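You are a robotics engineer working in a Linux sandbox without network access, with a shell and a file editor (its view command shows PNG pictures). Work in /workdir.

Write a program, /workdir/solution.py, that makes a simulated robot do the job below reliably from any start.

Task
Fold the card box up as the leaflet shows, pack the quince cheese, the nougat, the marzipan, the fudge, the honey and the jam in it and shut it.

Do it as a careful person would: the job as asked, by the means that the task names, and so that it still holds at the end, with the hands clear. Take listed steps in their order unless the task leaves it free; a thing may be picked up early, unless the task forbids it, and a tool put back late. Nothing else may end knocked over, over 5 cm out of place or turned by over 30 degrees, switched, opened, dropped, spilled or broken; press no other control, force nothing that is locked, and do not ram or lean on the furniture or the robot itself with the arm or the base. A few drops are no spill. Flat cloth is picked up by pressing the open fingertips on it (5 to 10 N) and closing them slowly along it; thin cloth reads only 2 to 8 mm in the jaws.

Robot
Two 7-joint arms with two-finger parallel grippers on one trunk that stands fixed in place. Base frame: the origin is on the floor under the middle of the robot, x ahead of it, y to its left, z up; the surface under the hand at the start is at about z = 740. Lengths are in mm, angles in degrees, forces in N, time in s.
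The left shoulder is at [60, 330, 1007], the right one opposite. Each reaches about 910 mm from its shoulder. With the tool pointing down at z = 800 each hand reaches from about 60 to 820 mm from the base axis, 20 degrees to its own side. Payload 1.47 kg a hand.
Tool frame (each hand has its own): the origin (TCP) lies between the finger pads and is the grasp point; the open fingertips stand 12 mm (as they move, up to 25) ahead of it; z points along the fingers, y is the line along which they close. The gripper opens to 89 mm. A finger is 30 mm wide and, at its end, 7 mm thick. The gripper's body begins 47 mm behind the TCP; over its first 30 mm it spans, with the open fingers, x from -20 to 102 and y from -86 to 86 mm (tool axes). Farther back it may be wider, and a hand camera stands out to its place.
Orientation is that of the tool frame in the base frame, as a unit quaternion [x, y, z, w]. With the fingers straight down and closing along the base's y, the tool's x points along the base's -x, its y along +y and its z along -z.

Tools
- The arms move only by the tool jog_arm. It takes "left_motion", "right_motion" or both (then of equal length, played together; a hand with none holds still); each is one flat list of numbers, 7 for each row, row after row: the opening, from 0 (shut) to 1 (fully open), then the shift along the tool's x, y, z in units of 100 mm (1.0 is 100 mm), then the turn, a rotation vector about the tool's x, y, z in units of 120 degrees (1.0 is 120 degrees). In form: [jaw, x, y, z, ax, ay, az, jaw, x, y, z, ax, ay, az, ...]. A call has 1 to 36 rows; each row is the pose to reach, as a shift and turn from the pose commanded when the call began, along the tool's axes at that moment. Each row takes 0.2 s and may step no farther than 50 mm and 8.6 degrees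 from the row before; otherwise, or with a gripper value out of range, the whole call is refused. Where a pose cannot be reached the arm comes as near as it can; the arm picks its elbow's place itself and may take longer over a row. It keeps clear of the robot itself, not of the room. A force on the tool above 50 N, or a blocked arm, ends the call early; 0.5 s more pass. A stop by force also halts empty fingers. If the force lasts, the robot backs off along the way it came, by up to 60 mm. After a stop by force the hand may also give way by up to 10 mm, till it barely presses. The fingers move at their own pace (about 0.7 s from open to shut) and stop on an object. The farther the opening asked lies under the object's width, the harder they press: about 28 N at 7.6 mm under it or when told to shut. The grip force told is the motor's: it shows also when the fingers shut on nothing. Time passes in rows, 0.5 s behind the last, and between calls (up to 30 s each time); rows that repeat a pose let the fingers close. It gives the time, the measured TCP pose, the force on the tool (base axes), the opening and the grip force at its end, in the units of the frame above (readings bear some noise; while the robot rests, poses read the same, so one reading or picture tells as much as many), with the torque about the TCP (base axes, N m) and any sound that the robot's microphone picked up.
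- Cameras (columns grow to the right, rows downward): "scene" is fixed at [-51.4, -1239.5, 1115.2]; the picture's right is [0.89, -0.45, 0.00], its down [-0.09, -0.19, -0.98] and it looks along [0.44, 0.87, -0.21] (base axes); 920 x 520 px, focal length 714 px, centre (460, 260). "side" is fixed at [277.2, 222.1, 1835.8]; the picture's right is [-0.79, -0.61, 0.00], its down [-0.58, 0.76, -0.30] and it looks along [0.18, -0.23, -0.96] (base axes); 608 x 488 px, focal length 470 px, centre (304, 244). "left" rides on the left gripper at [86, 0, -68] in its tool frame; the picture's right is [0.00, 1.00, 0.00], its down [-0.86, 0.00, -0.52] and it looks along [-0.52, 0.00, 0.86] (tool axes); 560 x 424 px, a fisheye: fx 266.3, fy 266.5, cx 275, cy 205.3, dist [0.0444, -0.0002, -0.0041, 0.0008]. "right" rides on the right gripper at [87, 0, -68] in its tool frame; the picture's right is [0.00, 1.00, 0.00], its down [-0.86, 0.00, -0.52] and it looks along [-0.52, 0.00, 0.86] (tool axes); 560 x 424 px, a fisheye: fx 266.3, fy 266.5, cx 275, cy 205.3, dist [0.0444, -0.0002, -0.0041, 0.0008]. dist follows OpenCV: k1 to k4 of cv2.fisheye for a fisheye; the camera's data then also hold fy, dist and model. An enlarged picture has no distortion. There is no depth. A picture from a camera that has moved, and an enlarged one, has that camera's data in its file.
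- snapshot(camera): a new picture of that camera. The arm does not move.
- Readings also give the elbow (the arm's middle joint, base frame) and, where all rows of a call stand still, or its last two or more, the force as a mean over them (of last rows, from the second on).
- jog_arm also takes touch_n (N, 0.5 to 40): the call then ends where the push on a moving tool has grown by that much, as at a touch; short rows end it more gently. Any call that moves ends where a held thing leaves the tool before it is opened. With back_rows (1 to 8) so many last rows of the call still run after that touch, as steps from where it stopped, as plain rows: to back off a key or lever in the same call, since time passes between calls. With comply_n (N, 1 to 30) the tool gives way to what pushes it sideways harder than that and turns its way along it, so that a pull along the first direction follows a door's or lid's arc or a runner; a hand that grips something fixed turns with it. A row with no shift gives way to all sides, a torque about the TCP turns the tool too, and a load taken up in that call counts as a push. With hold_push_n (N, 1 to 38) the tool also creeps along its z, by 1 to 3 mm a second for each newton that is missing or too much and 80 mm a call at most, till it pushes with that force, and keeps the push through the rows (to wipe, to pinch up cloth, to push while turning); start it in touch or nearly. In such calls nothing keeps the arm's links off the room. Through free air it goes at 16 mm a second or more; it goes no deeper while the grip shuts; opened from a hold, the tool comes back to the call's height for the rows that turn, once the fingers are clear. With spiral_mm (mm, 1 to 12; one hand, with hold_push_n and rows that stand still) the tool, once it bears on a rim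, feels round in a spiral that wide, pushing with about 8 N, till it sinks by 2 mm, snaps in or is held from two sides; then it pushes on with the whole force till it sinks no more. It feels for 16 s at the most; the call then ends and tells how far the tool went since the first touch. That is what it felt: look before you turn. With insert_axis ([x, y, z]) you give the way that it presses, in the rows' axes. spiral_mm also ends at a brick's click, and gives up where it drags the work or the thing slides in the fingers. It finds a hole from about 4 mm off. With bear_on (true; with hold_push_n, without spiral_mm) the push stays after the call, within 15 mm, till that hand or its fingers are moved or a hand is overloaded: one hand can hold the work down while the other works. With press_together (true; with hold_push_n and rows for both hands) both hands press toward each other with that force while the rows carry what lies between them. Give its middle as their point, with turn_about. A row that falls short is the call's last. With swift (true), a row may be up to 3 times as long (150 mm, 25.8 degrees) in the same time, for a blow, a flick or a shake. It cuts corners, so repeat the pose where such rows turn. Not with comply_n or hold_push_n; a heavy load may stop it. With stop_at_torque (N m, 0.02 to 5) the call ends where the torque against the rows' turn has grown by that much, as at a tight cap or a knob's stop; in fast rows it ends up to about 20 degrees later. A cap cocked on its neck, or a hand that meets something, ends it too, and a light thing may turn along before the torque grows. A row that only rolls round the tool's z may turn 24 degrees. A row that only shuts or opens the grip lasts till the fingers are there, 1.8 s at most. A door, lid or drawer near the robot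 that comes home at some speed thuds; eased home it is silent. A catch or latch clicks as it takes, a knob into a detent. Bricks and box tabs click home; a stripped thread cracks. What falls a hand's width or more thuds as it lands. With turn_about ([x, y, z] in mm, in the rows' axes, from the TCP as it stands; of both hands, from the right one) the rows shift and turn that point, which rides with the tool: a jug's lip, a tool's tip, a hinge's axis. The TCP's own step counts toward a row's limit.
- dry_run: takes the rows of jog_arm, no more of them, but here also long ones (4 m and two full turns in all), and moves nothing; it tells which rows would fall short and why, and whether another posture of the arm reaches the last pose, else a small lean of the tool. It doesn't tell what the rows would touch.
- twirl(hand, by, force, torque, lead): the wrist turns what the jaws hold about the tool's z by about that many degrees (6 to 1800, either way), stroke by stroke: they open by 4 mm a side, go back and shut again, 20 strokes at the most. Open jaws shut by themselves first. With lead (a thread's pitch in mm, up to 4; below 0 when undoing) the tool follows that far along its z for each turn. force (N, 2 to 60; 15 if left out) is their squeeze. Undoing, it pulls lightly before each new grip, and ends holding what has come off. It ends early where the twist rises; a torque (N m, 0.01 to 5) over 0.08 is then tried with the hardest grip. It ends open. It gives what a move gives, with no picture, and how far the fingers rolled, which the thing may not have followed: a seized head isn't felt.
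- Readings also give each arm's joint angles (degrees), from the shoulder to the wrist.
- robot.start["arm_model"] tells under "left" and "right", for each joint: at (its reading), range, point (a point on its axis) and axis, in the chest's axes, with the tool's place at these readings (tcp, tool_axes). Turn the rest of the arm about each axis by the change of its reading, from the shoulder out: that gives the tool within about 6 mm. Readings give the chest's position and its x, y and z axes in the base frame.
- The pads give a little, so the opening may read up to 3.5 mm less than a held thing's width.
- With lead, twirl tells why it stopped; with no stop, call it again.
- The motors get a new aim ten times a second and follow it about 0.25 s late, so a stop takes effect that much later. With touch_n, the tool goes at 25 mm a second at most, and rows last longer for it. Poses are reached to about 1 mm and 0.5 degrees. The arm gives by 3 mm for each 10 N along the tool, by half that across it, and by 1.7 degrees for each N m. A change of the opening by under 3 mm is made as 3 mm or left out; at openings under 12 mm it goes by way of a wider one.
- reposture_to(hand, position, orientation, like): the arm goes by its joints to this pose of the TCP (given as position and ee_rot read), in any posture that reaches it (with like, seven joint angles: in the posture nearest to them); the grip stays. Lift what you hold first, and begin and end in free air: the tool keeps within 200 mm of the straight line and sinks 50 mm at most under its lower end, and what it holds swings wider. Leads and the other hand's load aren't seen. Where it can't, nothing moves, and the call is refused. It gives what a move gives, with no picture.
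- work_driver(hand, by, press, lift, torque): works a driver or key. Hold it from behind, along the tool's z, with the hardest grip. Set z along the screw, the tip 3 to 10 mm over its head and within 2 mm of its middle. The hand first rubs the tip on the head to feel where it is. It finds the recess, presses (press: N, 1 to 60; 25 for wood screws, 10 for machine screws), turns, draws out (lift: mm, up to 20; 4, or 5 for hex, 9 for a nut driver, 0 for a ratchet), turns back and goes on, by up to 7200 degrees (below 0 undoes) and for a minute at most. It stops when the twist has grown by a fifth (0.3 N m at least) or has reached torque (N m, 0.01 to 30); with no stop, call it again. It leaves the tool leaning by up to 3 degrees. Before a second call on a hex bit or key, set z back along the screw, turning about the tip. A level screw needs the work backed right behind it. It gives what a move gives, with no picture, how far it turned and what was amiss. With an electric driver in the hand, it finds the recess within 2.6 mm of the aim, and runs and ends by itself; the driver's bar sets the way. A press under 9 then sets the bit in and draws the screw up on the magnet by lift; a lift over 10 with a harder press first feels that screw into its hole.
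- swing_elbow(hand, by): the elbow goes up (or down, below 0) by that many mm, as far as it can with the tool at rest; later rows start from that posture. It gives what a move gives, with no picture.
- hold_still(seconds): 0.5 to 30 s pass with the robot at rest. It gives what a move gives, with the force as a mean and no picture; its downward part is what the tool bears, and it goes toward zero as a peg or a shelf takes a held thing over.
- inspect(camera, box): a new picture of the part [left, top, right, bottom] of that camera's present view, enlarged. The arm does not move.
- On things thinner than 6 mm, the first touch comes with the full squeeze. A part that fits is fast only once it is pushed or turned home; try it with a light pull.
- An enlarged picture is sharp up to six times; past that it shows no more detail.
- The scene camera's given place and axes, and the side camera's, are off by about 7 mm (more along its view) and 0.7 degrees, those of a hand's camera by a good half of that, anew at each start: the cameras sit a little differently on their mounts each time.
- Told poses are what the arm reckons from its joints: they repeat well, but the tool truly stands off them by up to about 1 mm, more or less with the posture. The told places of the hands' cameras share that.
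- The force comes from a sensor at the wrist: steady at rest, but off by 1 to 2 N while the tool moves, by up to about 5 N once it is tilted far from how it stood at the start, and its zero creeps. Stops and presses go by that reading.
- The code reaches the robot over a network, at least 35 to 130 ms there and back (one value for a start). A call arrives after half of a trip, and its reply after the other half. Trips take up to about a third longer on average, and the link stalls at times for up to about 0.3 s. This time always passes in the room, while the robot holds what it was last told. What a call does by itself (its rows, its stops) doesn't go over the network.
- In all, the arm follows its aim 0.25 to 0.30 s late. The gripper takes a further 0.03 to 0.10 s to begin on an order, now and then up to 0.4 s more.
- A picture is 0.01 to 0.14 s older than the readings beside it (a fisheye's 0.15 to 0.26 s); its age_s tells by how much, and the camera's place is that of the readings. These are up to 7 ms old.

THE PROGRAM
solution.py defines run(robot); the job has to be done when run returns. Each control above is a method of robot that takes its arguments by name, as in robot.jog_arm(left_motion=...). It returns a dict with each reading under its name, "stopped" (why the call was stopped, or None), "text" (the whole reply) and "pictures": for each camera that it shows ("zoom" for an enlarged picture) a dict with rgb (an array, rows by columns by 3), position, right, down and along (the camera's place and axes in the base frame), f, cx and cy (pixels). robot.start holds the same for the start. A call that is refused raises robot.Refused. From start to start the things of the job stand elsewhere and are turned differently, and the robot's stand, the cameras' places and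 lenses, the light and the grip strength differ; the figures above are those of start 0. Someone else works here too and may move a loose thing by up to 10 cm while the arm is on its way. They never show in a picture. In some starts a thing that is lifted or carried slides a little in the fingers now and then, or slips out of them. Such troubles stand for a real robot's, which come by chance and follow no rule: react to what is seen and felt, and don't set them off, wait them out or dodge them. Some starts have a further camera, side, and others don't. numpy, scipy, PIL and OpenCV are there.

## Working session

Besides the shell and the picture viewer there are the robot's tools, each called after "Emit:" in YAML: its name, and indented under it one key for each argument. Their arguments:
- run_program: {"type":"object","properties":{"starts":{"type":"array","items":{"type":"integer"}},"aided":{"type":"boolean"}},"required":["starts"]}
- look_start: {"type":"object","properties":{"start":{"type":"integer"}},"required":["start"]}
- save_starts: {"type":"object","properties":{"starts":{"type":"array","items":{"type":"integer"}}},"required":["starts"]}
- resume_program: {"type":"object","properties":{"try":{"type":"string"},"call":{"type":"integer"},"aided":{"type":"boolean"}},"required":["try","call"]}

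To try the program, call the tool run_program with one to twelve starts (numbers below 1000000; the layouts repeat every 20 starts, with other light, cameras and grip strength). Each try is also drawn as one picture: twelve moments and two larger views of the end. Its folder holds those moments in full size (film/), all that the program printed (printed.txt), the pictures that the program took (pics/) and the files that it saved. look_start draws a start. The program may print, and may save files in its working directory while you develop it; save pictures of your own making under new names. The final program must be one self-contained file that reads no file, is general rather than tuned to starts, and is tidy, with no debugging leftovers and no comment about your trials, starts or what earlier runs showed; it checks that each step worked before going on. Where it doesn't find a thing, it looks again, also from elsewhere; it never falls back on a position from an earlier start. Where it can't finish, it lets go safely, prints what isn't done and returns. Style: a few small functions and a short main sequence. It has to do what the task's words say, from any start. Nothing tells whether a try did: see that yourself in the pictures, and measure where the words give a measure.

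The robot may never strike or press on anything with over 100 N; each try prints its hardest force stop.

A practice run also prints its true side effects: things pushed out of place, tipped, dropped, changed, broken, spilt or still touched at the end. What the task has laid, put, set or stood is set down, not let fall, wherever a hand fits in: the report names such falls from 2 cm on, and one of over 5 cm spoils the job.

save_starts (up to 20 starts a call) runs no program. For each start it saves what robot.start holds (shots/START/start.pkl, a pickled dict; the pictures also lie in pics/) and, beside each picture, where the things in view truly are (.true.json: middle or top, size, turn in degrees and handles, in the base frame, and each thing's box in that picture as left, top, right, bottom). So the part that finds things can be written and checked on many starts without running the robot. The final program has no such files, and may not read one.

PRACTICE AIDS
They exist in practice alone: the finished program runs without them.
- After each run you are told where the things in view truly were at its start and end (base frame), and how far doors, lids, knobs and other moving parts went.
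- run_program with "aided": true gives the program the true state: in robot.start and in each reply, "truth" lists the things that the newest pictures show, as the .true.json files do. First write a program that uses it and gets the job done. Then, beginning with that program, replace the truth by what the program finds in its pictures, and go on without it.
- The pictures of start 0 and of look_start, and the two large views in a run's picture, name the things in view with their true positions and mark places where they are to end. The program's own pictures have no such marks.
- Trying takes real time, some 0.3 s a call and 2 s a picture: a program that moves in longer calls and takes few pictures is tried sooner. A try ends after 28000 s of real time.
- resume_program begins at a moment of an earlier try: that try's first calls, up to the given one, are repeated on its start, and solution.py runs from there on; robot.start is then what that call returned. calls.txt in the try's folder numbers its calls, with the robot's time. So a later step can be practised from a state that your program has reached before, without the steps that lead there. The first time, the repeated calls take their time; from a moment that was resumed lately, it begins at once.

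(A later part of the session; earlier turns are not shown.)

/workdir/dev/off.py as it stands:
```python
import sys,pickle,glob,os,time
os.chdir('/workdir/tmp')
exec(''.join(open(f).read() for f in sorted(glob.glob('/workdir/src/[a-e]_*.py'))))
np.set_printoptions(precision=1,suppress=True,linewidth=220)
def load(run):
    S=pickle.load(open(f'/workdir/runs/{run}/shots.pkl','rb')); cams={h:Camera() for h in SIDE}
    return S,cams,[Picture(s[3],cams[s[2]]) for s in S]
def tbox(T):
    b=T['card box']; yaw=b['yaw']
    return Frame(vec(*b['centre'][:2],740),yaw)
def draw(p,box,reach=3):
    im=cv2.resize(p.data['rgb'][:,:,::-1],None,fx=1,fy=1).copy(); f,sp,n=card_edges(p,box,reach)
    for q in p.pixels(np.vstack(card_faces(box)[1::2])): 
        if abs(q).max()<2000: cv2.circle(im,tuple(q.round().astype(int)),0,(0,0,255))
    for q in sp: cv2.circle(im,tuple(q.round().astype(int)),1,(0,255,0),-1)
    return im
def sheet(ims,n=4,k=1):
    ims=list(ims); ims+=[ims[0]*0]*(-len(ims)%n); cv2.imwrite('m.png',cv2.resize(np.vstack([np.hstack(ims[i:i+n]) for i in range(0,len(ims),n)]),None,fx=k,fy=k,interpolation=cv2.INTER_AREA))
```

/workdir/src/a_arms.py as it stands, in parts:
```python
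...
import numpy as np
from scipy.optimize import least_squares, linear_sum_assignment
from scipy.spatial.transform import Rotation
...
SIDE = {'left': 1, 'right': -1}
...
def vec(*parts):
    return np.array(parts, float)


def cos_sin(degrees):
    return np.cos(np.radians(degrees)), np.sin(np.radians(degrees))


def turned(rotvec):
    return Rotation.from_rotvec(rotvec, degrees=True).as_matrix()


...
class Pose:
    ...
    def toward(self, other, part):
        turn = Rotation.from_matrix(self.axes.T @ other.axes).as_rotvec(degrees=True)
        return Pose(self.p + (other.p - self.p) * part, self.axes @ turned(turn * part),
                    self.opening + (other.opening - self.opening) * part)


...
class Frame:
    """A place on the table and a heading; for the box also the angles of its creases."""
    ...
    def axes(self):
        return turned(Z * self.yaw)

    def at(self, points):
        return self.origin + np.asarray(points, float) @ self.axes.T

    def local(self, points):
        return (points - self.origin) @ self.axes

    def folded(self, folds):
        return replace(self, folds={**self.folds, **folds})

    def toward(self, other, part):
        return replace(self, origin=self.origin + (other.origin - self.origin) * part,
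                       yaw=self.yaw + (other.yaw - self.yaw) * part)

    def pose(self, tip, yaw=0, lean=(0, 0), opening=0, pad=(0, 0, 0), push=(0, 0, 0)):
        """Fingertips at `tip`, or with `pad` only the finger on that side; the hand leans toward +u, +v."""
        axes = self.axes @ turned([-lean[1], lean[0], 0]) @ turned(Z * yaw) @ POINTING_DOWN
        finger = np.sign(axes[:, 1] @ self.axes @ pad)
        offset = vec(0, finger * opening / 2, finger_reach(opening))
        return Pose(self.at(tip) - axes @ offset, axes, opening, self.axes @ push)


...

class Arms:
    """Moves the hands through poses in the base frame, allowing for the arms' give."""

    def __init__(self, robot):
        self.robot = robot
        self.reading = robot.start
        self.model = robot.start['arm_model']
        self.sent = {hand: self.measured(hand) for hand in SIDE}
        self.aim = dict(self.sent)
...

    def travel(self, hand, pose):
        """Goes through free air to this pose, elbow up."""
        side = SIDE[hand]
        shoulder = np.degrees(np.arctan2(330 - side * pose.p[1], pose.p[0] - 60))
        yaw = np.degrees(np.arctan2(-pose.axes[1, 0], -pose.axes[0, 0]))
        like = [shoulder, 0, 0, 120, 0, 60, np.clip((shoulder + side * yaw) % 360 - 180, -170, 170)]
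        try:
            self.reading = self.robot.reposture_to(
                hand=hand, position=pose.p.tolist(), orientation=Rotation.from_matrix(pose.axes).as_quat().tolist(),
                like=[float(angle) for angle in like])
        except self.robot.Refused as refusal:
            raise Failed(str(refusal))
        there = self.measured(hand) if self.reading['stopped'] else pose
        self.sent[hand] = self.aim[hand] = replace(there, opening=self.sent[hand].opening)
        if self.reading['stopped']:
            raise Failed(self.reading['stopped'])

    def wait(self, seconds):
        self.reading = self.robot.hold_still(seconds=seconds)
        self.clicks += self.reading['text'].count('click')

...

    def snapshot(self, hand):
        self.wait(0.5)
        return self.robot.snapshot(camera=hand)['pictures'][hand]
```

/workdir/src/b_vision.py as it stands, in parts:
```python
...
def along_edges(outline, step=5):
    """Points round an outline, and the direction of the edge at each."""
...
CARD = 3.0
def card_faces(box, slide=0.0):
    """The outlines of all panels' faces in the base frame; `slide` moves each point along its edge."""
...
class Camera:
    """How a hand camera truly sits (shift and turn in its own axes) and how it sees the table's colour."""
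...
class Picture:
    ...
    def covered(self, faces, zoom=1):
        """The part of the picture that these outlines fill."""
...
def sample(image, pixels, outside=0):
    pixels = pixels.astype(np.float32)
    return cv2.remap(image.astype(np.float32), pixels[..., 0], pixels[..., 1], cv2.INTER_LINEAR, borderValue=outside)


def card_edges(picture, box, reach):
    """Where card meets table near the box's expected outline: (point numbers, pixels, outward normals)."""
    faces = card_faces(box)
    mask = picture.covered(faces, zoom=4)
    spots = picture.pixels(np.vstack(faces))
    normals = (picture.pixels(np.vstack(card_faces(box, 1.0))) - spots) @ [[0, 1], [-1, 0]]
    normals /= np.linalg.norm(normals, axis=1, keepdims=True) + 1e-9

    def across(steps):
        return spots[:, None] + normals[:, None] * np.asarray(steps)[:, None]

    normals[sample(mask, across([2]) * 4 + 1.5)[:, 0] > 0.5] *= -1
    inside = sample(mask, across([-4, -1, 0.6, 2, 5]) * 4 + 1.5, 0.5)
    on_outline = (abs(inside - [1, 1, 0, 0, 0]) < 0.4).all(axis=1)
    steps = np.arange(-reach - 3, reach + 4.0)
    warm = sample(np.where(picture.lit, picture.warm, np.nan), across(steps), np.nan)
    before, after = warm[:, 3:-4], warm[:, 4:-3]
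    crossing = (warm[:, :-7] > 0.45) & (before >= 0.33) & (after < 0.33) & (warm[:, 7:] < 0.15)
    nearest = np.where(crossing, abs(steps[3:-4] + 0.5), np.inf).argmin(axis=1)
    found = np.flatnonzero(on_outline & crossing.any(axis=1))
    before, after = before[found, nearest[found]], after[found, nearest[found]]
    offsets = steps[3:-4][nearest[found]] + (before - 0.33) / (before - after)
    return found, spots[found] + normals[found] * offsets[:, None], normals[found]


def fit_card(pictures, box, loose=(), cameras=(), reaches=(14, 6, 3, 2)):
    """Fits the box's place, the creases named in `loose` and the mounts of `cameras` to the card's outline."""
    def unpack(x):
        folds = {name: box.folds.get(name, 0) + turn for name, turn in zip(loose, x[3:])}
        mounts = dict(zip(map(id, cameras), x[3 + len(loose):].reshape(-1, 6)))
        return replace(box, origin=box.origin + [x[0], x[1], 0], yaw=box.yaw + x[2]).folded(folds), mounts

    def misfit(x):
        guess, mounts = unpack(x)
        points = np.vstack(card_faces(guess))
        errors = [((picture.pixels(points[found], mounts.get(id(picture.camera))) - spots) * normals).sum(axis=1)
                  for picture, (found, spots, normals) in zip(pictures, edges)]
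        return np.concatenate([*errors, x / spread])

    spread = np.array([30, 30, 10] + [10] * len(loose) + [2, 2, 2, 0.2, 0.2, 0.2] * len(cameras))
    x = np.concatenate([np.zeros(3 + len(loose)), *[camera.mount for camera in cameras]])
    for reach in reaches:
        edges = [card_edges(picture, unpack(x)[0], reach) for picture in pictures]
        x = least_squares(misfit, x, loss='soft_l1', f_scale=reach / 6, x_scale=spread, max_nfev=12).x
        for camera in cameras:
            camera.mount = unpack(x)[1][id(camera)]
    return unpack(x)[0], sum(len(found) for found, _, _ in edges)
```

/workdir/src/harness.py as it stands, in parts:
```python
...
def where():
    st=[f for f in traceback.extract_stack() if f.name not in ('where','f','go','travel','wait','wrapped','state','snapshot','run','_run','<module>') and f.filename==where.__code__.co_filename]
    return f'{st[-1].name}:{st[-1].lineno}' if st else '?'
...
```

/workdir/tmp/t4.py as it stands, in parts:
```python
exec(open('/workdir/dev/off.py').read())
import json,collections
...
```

View /workdir/tmp/m.png

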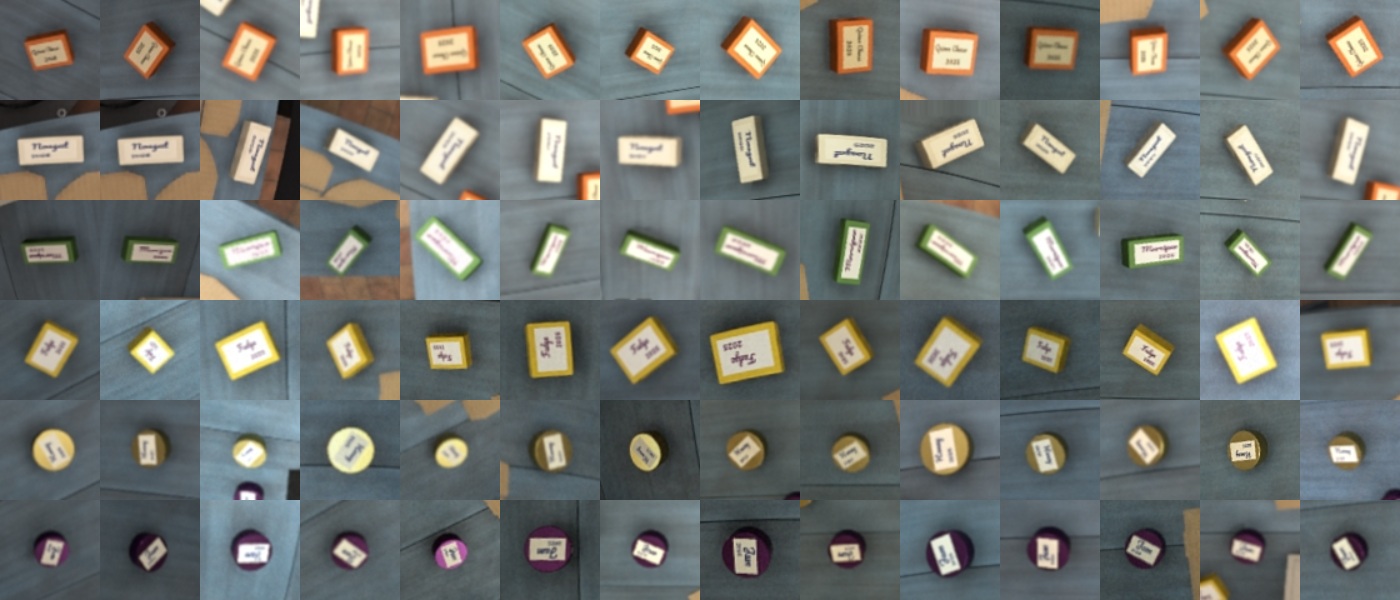

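```bash
cd /workdir; python3 - <<'E'
s=open('src/a_arms.py').read()
old=s[s.index("    def travel(self"):s.index("        try:\n            self.reading = self.robot.reposture_to")]
s=s.replace(old,'''    def travel(self, hand, pose):
        """Goes through free air to this pose, elbow up."""
        like = [shoulder_angle(hand, pose), 0, 0, 120, 0, 60, np.clip(wrist_angle(hand, pose), -170, 170)]
''')
s=s.replace('''    def wait(self, seconds):''','''    def swing(self, hand, pose):
        """A straight way to this pose, turning the way round that the wrist allows."""
        start = self.sent[hand]
        turn = SIDE[hand] * (wrist_angle(hand, pose) - shoulder_angle(hand, pose)
                             - wrist_angle(hand, start) + shoulder_angle(hand, start))
        unturned = replace(pose, axes=turned(-Z * turn) @ pose.axes)
        way = []
        for part in np.linspace(0, 1, int(abs(turn) // 90) + 2)[1:]:
            step = start.toward(unturned, part)
            way.append(replace(step, axes=turned(Z * turn * part) @ step.axes))
        return way

    def wait(self, seconds):''')
s=s.replace('''class Arms:''','''def shoulder(hand):
    return vec(60, 330 * SIDE[hand])


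def shoulder_angle(hand, pose):
    ahead, aside = (pose.p - 250 * pose.axes[:, 2])[:2] - shoulder(hand)
    return np.degrees(np.arctan2(-SIDE[hand] * aside, ahead))


def wrist_angle(hand, pose):
    """About what the last joint reads in this pose; it ends at 175 degrees either way."""
    yaw = np.degrees(np.arctan2(pose.axes[1, 0] + pose.axes[0, 1], pose.axes[0, 0] - pose.axes[1, 1])) + 180
    return (shoulder_angle(hand, pose) + SIDE[hand] * yaw) % 360 - 180


class Arms:''')
s=s.replace("from scipy.optimize import least_squares, linear_sum_assignment","from scipy.optimize import least_squares")
s=s.replace('''    def snapshot(self, hand):
        self.wait(0.5)
        return self.robot.snapshot(camera=hand)['pictures'][hand]
''','').rstrip()+'\n'
open('src/a_arms.py','w').write(s)

s=open('src/b_vision.py').read()
s=s.replace('''    """Where card meets table near the box's expected outline: (point numbers, pixels, outward normals)."""''','''    """Where card meets table near the box's expected outline: point numbers, pixels, normals, number sought."""''')
s=s.replace("    return found, spots[found] + normals[found] * offsets[:, None], normals[found]","    sought = (on_outline & np.isfinite(warm).all(axis=1)).sum()\n    return found, spots[found] + normals[found] * offsets[:, None], normals[found], sought")
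s=s.replace("(found, spots, normals) in zip","(found, spots, normals, _) in zip")
s=s.replace('''    """Fits the box's place, the creases named in `loose` and the mounts of `cameras` to the card's outline."""''','''    """Fits the box's place, the creases named in `loose` and the mounts of `cameras` to the card's outline.

    Returns the box and the share of its outline that was seen there.
    """''')
s=s.replace("    return unpack(x)[0], sum(len(found) for found, _, _ in edges)","    return unpack(x)[0], sum(len(edge[0]) for edge in edges) / (sum(edge[3] for edge in edges) + 20)")
s+='''

def grid(centre, span, step):
    """A level square of points; rows run along x, columns along y."""
    steps = np.arange(-round(span / step), round(span / step) + 1) * step
    return centre + np.stack(np.meshgrid(steps, steps, [0.0], indexing='ij'), axis=-1)[:, :, 0]


def stencil(mask, ring):
    """Weights that add up to 1 on the mask and to -1 on a ring round it."""
    inside = (mask > 0.5).astype(np.float32)
    outside = cv2.dilate(inside, cv2.getStructuringElement(cv2.MORPH_ELLIPSE, (2 * ring + 1,) * 2)) - inside
    return inside / (inside.sum() + 1), outside / (outside.sum() + 1)


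def best_shift(scores, step):
    place = np.unravel_index(scores.argmax(), scores.shape)
    return scores.max(), vec(*(np.array(place) - len(scores) // 2) * step, 0)


def search_card(pictures, box, span, turn):
    """The box's rough place, within `span` mm and `turn` degrees of where it was expected."""
    near, wide = grid(box.origin, 420, 6), grid(box.origin, 420 + span, 6)
    views = [(picture, picture.pixels(near), sample(1.0 * picture.card - picture.table, picture.pixels(wide)))
             for picture in pictures]
    guesses = []
    for yaw in box.yaw + np.arange(-turn, turn + 1, 4):
        faces, scores = card_faces(replace(box, yaw=yaw)), 0
        for picture, pixels, seen in views:
            inside, ring = stencil(sample(picture.covered(faces), pixels), 4)
            scores = scores + cv2.matchTemplate(seen, inside - ring, cv2.TM_CCORR)
        guesses.append((*best_shift(scores, 6), yaw))
    _, shift, yaw = max(guesses, key=lambda guess: guess[0])
    return replace(box, origin=box.origin + shift, yaw=yaw)


def likeliest_fold(pictures, box, crease, angles):
    """The angle of that crease at which the box covers most card and least table."""
    def agreement(angle):
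        faces = card_faces(box.folded({crease: angle}))
        return sum(((1.0 * picture.card - picture.table) * picture.covered(faces)).sum() for picture in pictures)

    return max(angles, key=agreement)


# ---------------------------------------------------------------- the sweets

BLOCK, BAR, TIN = (56, 44, 20), (72, 30, 18), (48, 48, 22)
# Size; tint against the table's (warmest, least green, most green); place in the box.
SWEETS = {
    'quince cheese': (BLOCK, (1.33, -0.14, 0.08), (0, 38)),
    'nougat': (BAR, (0.35, -0.02, 0.02), (-60, 35)),
    'marzipan': (BAR, (0.40, -0.08, 0.62), (60, 35)),
    'fudge': (BLOCK, (1.25, -0.05, 0.67), (-58, -38)),
    'honey': (TIN, (0.80, 0.00, 0.30), (7, -36)),
    'jam': (TIN, (0.34, -1.34, -0.03), (66, -36)),
}


def footprint(size):
    if size == TIN:
        return np.array([(*cos_sin(angle), 0) for angle in range(0, 360, 15)]) * size[0] / 2
    return along_edges(np.array([(1, 1), (1, -1), (-1, -1), (-1, 1)]) * size[:2] / 2, 8)[0]


def foreground(picture, box):
    """1 where neither table nor the box's card shows, -1 where one of them does, 0 where it is too dark to tell."""
    on_box = cv2.dilate(picture.covered(card_faces(box)), np.ones((7, 7))) > 0
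    card = on_box & (abs(picture.warm - 0.7) < 0.24) & (abs(picture.green - 0.06) < 0.13)
    thing = (picture.lit | (picture.green < -0.6)) & ~picture.table & ~card
    thing = cv2.morphologyEx(thing.astype(np.uint8), cv2.MORPH_OPEN, np.ones((3, 3)))
    for outline in cv2.findContours(thing, cv2.RETR_LIST, cv2.CHAIN_APPROX_SIMPLE)[0]:
        if cv2.contourArea(outline) < 6000:
            cv2.fillPoly(thing, [outline], 1)
    return np.where(thing, 1.0, np.where(picture.lit, -1.0, 0.0))


def match_shape(picture, things, spot, size):
    """Fits a sweet of this size that stands near `spot`: how well it fits, its frame and its tint."""
    step, top = 1.25, spot + Z * size[2]
    seen = sample(things, picture.pixels(grid(top, 80, step)))
    eye = picture.data['position'] - top
    half, fits = round(60 / step), []
    for yaw in [0] if size == TIN else range(0, 180, 4):
        upper = Frame(np.zeros(3), yaw).at(footprint(size))
        lower = eye + (upper - Z * size[2] - eye) * eye[2] / (eye[2] + size[2])
        hull = cv2.convexHull(((np.vstack([upper, lower])[:, 1::-1] / step + half) * 16).astype(np.int32))
        inside, ring = stencil(cv2.fillConvexPoly(np.zeros((2 * half + 1,) * 2), hull, 1, shift=4), 5)
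        scores = cv2.matchTemplate(seen, (inside - ring) / 2, cv2.TM_CCORR)
        fits.append((*best_shift(scores, step), yaw, inside > 0))
    score, shift, yaw, inside = max(fits, key=lambda fit: fit[0])
    pixels = picture.pixels(grid(top + shift, 60, step))
    warm, green = sample(picture.warm, pixels)[inside], sample(picture.green, pixels)[inside]
    return score, Frame(spot + shift, yaw), vec(np.percentile(warm, 85), *np.percentile(green, [15, 85]))


def in_box(box, point):
    u, v, _ = box.local(point)
    return 'front' in box.folds and abs(u) < 105 and abs(v) < 88


def spot_sweets(picture, box):
    """The sweets that lie below the camera: for each name, how well it matches and its frame."""
    things, eye = foreground(picture, box), picture.data['position']
    below = vec(*eye[:2], box.origin[2])
    points = grid(below + Z * 15, 1.1 * (eye - below)[2], 2)
    depth = 2 * cv2.distanceTransform((sample(things, picture.pixels(points)) > 0.5).astype(np.uint8), cv2.DIST_L2, 5)
    depth = cv2.GaussianBlur(depth, (0, 0), 3)
    peaks = (depth == cv2.dilate(depth, np.ones((15, 15)))) & (depth > 7) & (depth < 32)
    found = {}
    for spot in points[peaks]:
        spot = vec(*spot[:2], below[2] + CARD * in_box(box, spot))
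        fits = {size: match_shape(picture, things, spot, size) for size in (BLOCK, BAR, TIN)}
        scores = {name: fits[size][0] - 0.4 * np.linalg.norm(fits[size][2] - tint)
                  for name, (size, tint, _) in SWEETS.items()}
        name = max(scores, key=scores.get)
        if scores[name] > max(0.55, found.get(name, [0])[0]):
            found[name] = scores[name], fits[SWEETS[name][0]][1]
    return found
'''
open('src/b_vision.py','w').write(s)
s=open('dev/off.py').read().replace("f,sp,n=card_edges","f,sp,n,_=card_edges"); open('dev/off.py','w').write(s)
E
cat > tmp/t5.py <<'E'
exec(open('/workdir/dev/off.py').read())
import json,collections
D=collections.defaultdict(list)
def data():
    for run in ('058_start1','058_start9','058_start18','058_start2'):
        S,cams,P=load(run); yield run,P,cams,S[-1][4]
    for s in range(20):
        st=pickle.load(open(f'/workdir/shots/{s}/start.pkl','rb')); T={}
        for f in glob.glob(f'/workdir/shots/{s}/pics/*.true.json'):
            for t in json.load(open(f))['things']: T[t['name']]=t
        cams={h:Camera() for h in SIDE}; yield s,[Picture(st['pictures'][h],cams[h]) for h in SIDE],cams,T
for run,P,cams,T in data():
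    t0=time.time(); G=search_card(P,Frame(vec(470,-50,740),10),240,56); F,q=fit_card(P,G,cameras=list(cams.values())); B=tbox(T); t1=time.time(); out=[]; names=set()
    for p in P:
        for n,(sc,f) in spot_sweets(p,F).items():
            if n not in T: continue
            d=(f.origin-T[n]['centre'])[:2]; dy=0 if SWEETS[n][0]==TIN else (f.yaw-T[n]['yaw']-90*(SWEETS[n][0]==BAR)+90)%180-90
            if np.hypot(*d)>8 or abs(dy)>8: out.append(f'{n}:{sc:.2f}{d}{dy:.0f}')
            else: names.add(n); D[n].append([sc,np.hypot(*d) if isinstance(run,str) else np.nan,abs(dy)])
    print(run,(G.origin-B.origin)[:2],round(G.yaw-B.yaw),(F.origin-B.origin)[:2],f'{q:.2f} {t1-t0:.1f}s {time.time()-t1:.1f}s',len(names),*out)
np.set_printoptions(precision=2)
for n,v in D.items(): print(n,len(v),*np.nanpercentile(v,[0,50,100],axis=0).T)
E
python3 tmp/t5.py
```

```text
058_start1 [2. 3.] 1 [-1.1  0.2] 0.96 2.6s 16.3s 6 fudge:0.56[-7.4  9.9]-88
058_start9 [2. 0.] 2 [-0.9 -0.2] 0.93 2.7s 7.5s 6 quince cheese:0.63[ 2.2 -6.9]87 quince cheese:0.58[-4.7  1.1]-9 fudge:0.61[ 1.6 -0.8]11
058_start18 [-2. -4.] 0 [ 0.4 -0.8] 0.96 2.7s 9.2s 6 fudge:0.68[7.5 4.8]-87
058_start2 [ 2. -5.] -1 [ 0.3 -1.6] 0.81 2.6s 8.2s 6
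0 [ 6. -2.] -2 [-1.5 -0.9] 0.72 0.8s 3.5s 6
1 [2. 3.] 1 [-2.2 -2.2] 0.94 0.7s 2.0s 5
2 [ 2. -5.] -1 [-0.4 -1.7] 0.80 0.6s 1.5s 6
3 [-3.  0.] -2 [-2.2 -2.9] 0.93 0.7s 0.9s 6
4 [ 4. -5.] 1 [-3.4 -5. ] 0.74 0.7s 1.5s 5 quince cheese:0.60[4.1 1.4]89
5 [ 2. -2.] 0 [ 1.5 -2.1] 0.96 0.7s 1.9s 6
6 [2. 1.] 1 [ 0.8 -2.1] 0.95 0.7s 1.0s 6
7 [5. 2.] 2 [-4.1 -1.5] 0.96 0.8s 1.2s 6
8 [ 1. -6.] 0 [-2. -3.] 0.94 0.7s 1.1s 6
9 [-4.  0.] -2 [-1.4 -2. ] 0.92 0.7s 1.8s 4 quince cheese:0.58[-4.4  5.9]-89
10 [-4.  0.] -1 [1.1 0.1] 0.95 0.7s 1.0s 5
11 [ 0. -2.] -1 [-1.8 -2.6] 0.96 0.7s 1.6s 6
12 [-2. -3.] -1 [-2.9 -3.1] 0.96 0.7s 1.2s 6
13 [-1. -3.] -2 [-5.  -2.4] 0.90 0.8s 1.6s 5 quince cheese:0.59[-12.4  -3.9]-88 fudge:0.58[-10.1   6.6]88
14 [-4.  2.] 1 [-1.1  0.8] 0.95 0.7s 2.3s 6
15 [-3. -1.] -1 [-0.7 -1. ] 0.87 0.7s 1.7s 6
16 [ 1. -3.] 0 [ 3.5 -2.3] 0.92 0.7s 2.0s 5 quince cheese:0.61[3.5 5.7]86
17 [-3. -1.] 0 [-3.4 -2.4] 0.97 0.7s 2.4s 4
18 [ 4. -4.] 0 [ 1.6 -2.5] 0.96 0.7s 1.5s 6
19 [-7. -1.] -1 [-0.8  0.6] 0.77 0.8s 1.3s 5 quince cheese:0.62[-8.9 -5.9]-89
quince cheese 29 [0.57 0.73 0.8 ] [0.21 1.19 4.81] [0. 3. 5.]
marzipan 48 [0.6  0.81 0.91] [0.14 1.46 4.04] [0. 1. 5.]
nougat 41 [0.63 0.85 0.92] [0.53 1.36 3.68] [0. 1. 3.]
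honey 41 [0.65 0.84 0.91] [0.89 1.91 5.2 ] [0. 0. 0.]
fudge 31 [0.55 0.66 0.78] [0.56 1.72 5.42] [0. 2. 8.]
jam 40 [0.58 0.82 0.91] [0.96 2.   5.55] [0. 0. 0.]
```

```bash
cd /workdir; ls; ls src dev; cat src/a_arms.py
```

```text
__pycache__
dev
pics
runs
shots
solution.py
src
start0
tmp
dev:
exp.py
fake.py
fitc.py
fitc2.py
joints.py
kin.py
last
lib0.py
lib1.py
lib2.py
mk
mk.sh
mont.py
off.py
plan.py
rep
steps.py
steps_057.py

src:
a_arms.py
b_vision.py
exp.py
harness.py
model.py
"""Fold the card box, pack the six sweets and shut the lid.

Places on the box are (u, v, z): u across it, v from its middle toward the lid, z over the table.
"""
from dataclasses import dataclass, field, replace

import cv2
import numpy as np
from scipy.optimize import least_squares
from scipy.spatial.transform import Rotation

U, V, Z = np.eye(3)
SIDE = {'left': 1, 'right': -1}
OPEN = 88.9
POINTING_DOWN = np.diag([-1.0, 1.0, -1.0])


class Failed(Exception):
    """A step did not work."""


# ---------------------------------------------------------------- geometry

def vec(*parts):
    return np.array(parts, float)


def cos_sin(degrees):
    return np.cos(np.radians(degrees)), np.sin(np.radians(degrees))


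def turned(rotvec):
    return Rotation.from_rotvec(rotvec, degrees=True).as_matrix()


def arc(out, degrees):
    """The level direction `out`, swung up by that angle."""
    c, s = cos_sin(degrees)
    return out * c + Z * s


def finger_reach(opening):
    """How far the fingertips stand ahead of the TCP."""
    return np.sqrt(55 ** 2 - (opening / 2 - 9) ** 2) - 30


@dataclass
class Pose:
    """A hand's place, axes and opening, and the force that it is to exert there."""
    p: np.ndarray
    axes: np.ndarray
    opening: float
    push: np.ndarray = field(default_factory=lambda: np.zeros(3))

    def shifted(self, by):
        return replace(self, p=self.p + by, push=np.zeros(3))

    def toward(self, other, part):
        turn = Rotation.from_matrix(self.axes.T @ other.axes).as_rotvec(degrees=True)
        return Pose(self.p + (other.p - self.p) * part, self.axes @ turned(turn * part),
                    self.opening + (other.opening - self.opening) * part)


@dataclass
class Frame:
    """A place on the table and a heading; for the box also the angles of its creases."""
    origin: np.ndarray
    yaw: float = 0.0
    folds: dict = field(default_factory=dict)

    @property
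    def axes(self):
        return turned(Z * self.yaw)

    def at(self, points):
        return self.origin + np.asarray(points, float) @ self.axes.T

    def local(self, points):
        return (points - self.origin) @ self.axes

    def folded(self, folds):
        return replace(self, folds={**self.folds, **folds})

    def toward(self, other, part):
        return replace(self, origin=self.origin + (other.origin - self.origin) * part,
                       yaw=self.yaw + (other.yaw - self.yaw) * part)

    def pose(self, tip, yaw=0, lean=(0, 0), opening=0, pad=(0, 0, 0), push=(0, 0, 0)):
        """Fingertips at `tip`, or with `pad` only the finger on that side; the hand leans toward +u, +v."""
        axes = self.axes @ turned([-lean[1], lean[0], 0]) @ turned(Z * yaw) @ POINTING_DOWN
        finger = np.sign(axes[:, 1] @ self.axes @ pad)
        offset = vec(0, finger * opening / 2, finger_reach(opening))
        return Pose(self.at(tip) - axes @ offset, axes, opening, self.axes @ push)


# ---------------------------------------------------------------- arms

def shoulder(hand):
    return vec(60, 330 * SIDE[hand])


def shoulder_angle(hand, pose):
    ahead, aside = (pose.p - 250 * pose.axes[:, 2])[:2] - shoulder(hand)
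    return np.degrees(np.arctan2(-SIDE[hand] * aside, ahead))


def wrist_angle(hand, pose):
    """About what the last joint reads in this pose; it ends at 175 degrees either way."""
    yaw = np.degrees(np.arctan2(pose.axes[1, 0] + pose.axes[0, 1], pose.axes[0, 0] - pose.axes[1, 1])) + 180
    return (shoulder_angle(hand, pose) + SIDE[hand] * yaw) % 360 - 180


class Arms:
    """Moves the hands through poses in the base frame, allowing for the arms' give."""

    def __init__(self, robot):
        self.robot = robot
        self.reading = robot.start
        self.model = robot.start['arm_model']
        self.sent = {hand: self.measured(hand) for hand in SIDE}
        self.aim = dict(self.sent)
        self.clicks = 0

    def measured(self, hand):
        axes = Rotation.from_quat(self.reading[hand + '_ee_rot']).as_matrix()
        return Pose(vec(*self.reading[hand + '_position']), axes, self.reading[hand + '_gripper_width'])

    def force(self, hand):
        return vec(*self.reading[hand + '_ft_force'])

    def give(self, hand, push):
        """How far the arm yields when it exerts this force."""
        model = self.model[hand]
        turns = np.subtract(self.reading[hand + '_joint angles'], model['at'])
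        axes, shift, joints = np.eye(3), np.zeros(3), []
        for axis, point, turn in zip(np.array(model['axis']), np.array(model['point']), turns):
            joints.append((axes @ axis, axes @ point + shift))
            step = turned(axis * turn)
            axes, shift = axes @ step, shift + axes @ (point - step @ point)
        tcp = axes @ model['tcp'] + shift
        levers = np.array([np.cross(axis, tcp - point) for axis, point in joints])
        return 1e-6 * levers.T @ levers @ push + push * min(0.26, 8.8 / (np.linalg.norm(push) + 1e-9))

    def rows(self, ways, speed):
        """Cuts the hands' ways, played together, into rows."""
        rows = {hand: [self.sent[hand]] for hand in ways}
        for i in range(max(map(len, ways.values()))):
            legs, count = {}, 1
            for hand, way in ways.items():
                self.aim[hand] = pose = way[min(i, len(way) - 1)]
                start, end = legs[hand] = rows[hand][-1], pose.shifted(self.give(hand, pose.push))
                turn = np.degrees(Rotation.from_matrix(start.axes.T @ end.axes).magnitude())
                count = max(count, np.linalg.norm(end.p - start.p) / (0.2 * speed), turn / 8.4)
            count = int(np.ceil(count - 1e-6))
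            for hand, (start, end) in legs.items():
                rows[hand] += [start.toward(end, k / count) for k in range(1, count + 1)]
        return {hand: poses[1:] for hand, poses in rows.items()}

    def motion(self, hand, poses):
        base, numbers = self.sent[hand], []
        for pose in poses:
            turn = Rotation.from_matrix(base.axes.T @ pose.axes).as_rotvec(degrees=True)
            numbers += [np.clip(pose.opening / OPEN, 0, 1), *(pose.p - base.p) @ base.axes / 100, *turn / 120]
        return [float(number) for number in numbers]

    def go(self, speed=200, touch=None, **ways):
        """Moves each named hand through its pose or poses. With `touch` (N), tells whether it met something."""
        rows = self.rows({hand: way if isinstance(way, list) else [way] for hand, way in ways.items()}, speed)
        total = max(map(len, rows.values()))
        for part in np.array_split(np.arange(total), -(-total // 36)):
            orders = {hand + '_motion': self.motion(hand, [rows[hand][i] for i in part]) for hand in rows}
            self.reading = self.robot.jog_arm(**orders, **({'touch_n': touch} if touch else {}))
            self.clicks += self.reading['text'].count('click')
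            self.sent.update({hand: rows[hand][part[-1]] for hand in rows})
            stopped = self.reading['stopped']
            if stopped or 'out of reach' in self.reading['text']:
                for hand in SIDE:
                    self.sent[hand] = self.aim[hand] = replace(self.measured(hand), opening=self.sent[hand].opening)
                if touch and stopped and 'left the tool' not in stopped:
                    return True
                raise Failed(stopped or 'a pose is out of reach')
        return False

    def travel(self, hand, pose):
        """Goes through free air to this pose, elbow up."""
        like = [shoulder_angle(hand, pose), 0, 0, 120, 0, 60, np.clip(wrist_angle(hand, pose), -170, 170)]
        try:
            self.reading = self.robot.reposture_to(
                hand=hand, position=pose.p.tolist(), orientation=Rotation.from_matrix(pose.axes).as_quat().tolist(),
                like=[float(angle) for angle in like])
        except self.robot.Refused as refusal:
            raise Failed(str(refusal))
        there = self.measured(hand) if self.reading['stopped'] else pose
        self.sent[hand] = self.aim[hand] = replace(there, opening=self.sent[hand].opening)
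        if self.reading['stopped']:
            raise Failed(self.reading['stopped'])

    def swing(self, hand, pose):
        """A straight way to this pose, turning the way round that the wrist allows."""
        start = self.sent[hand]
        turn = SIDE[hand] * (wrist_angle(hand, pose) - shoulder_angle(hand, pose)
                             - wrist_angle(hand, start) + shoulder_angle(hand, start))
        unturned = replace(pose, axes=turned(-Z * turn) @ pose.axes)
        way = []
        for part in np.linspace(0, 1, int(abs(turn) // 90) + 2)[1:]:
            step = start.toward(unturned, part)
            way.append(replace(step, axes=turned(Z * turn * part) @ step.axes))
        return way

    def wait(self, seconds):
        self.reading = self.robot.hold_still(seconds=seconds)
        self.clicks += self.reading['text'].count('click')

    def above(self, hand, z):
        """The pose straight over where the hand is."""
        return replace(self.sent[hand], p=vec(*self.aim[hand].p[:2], z))
```

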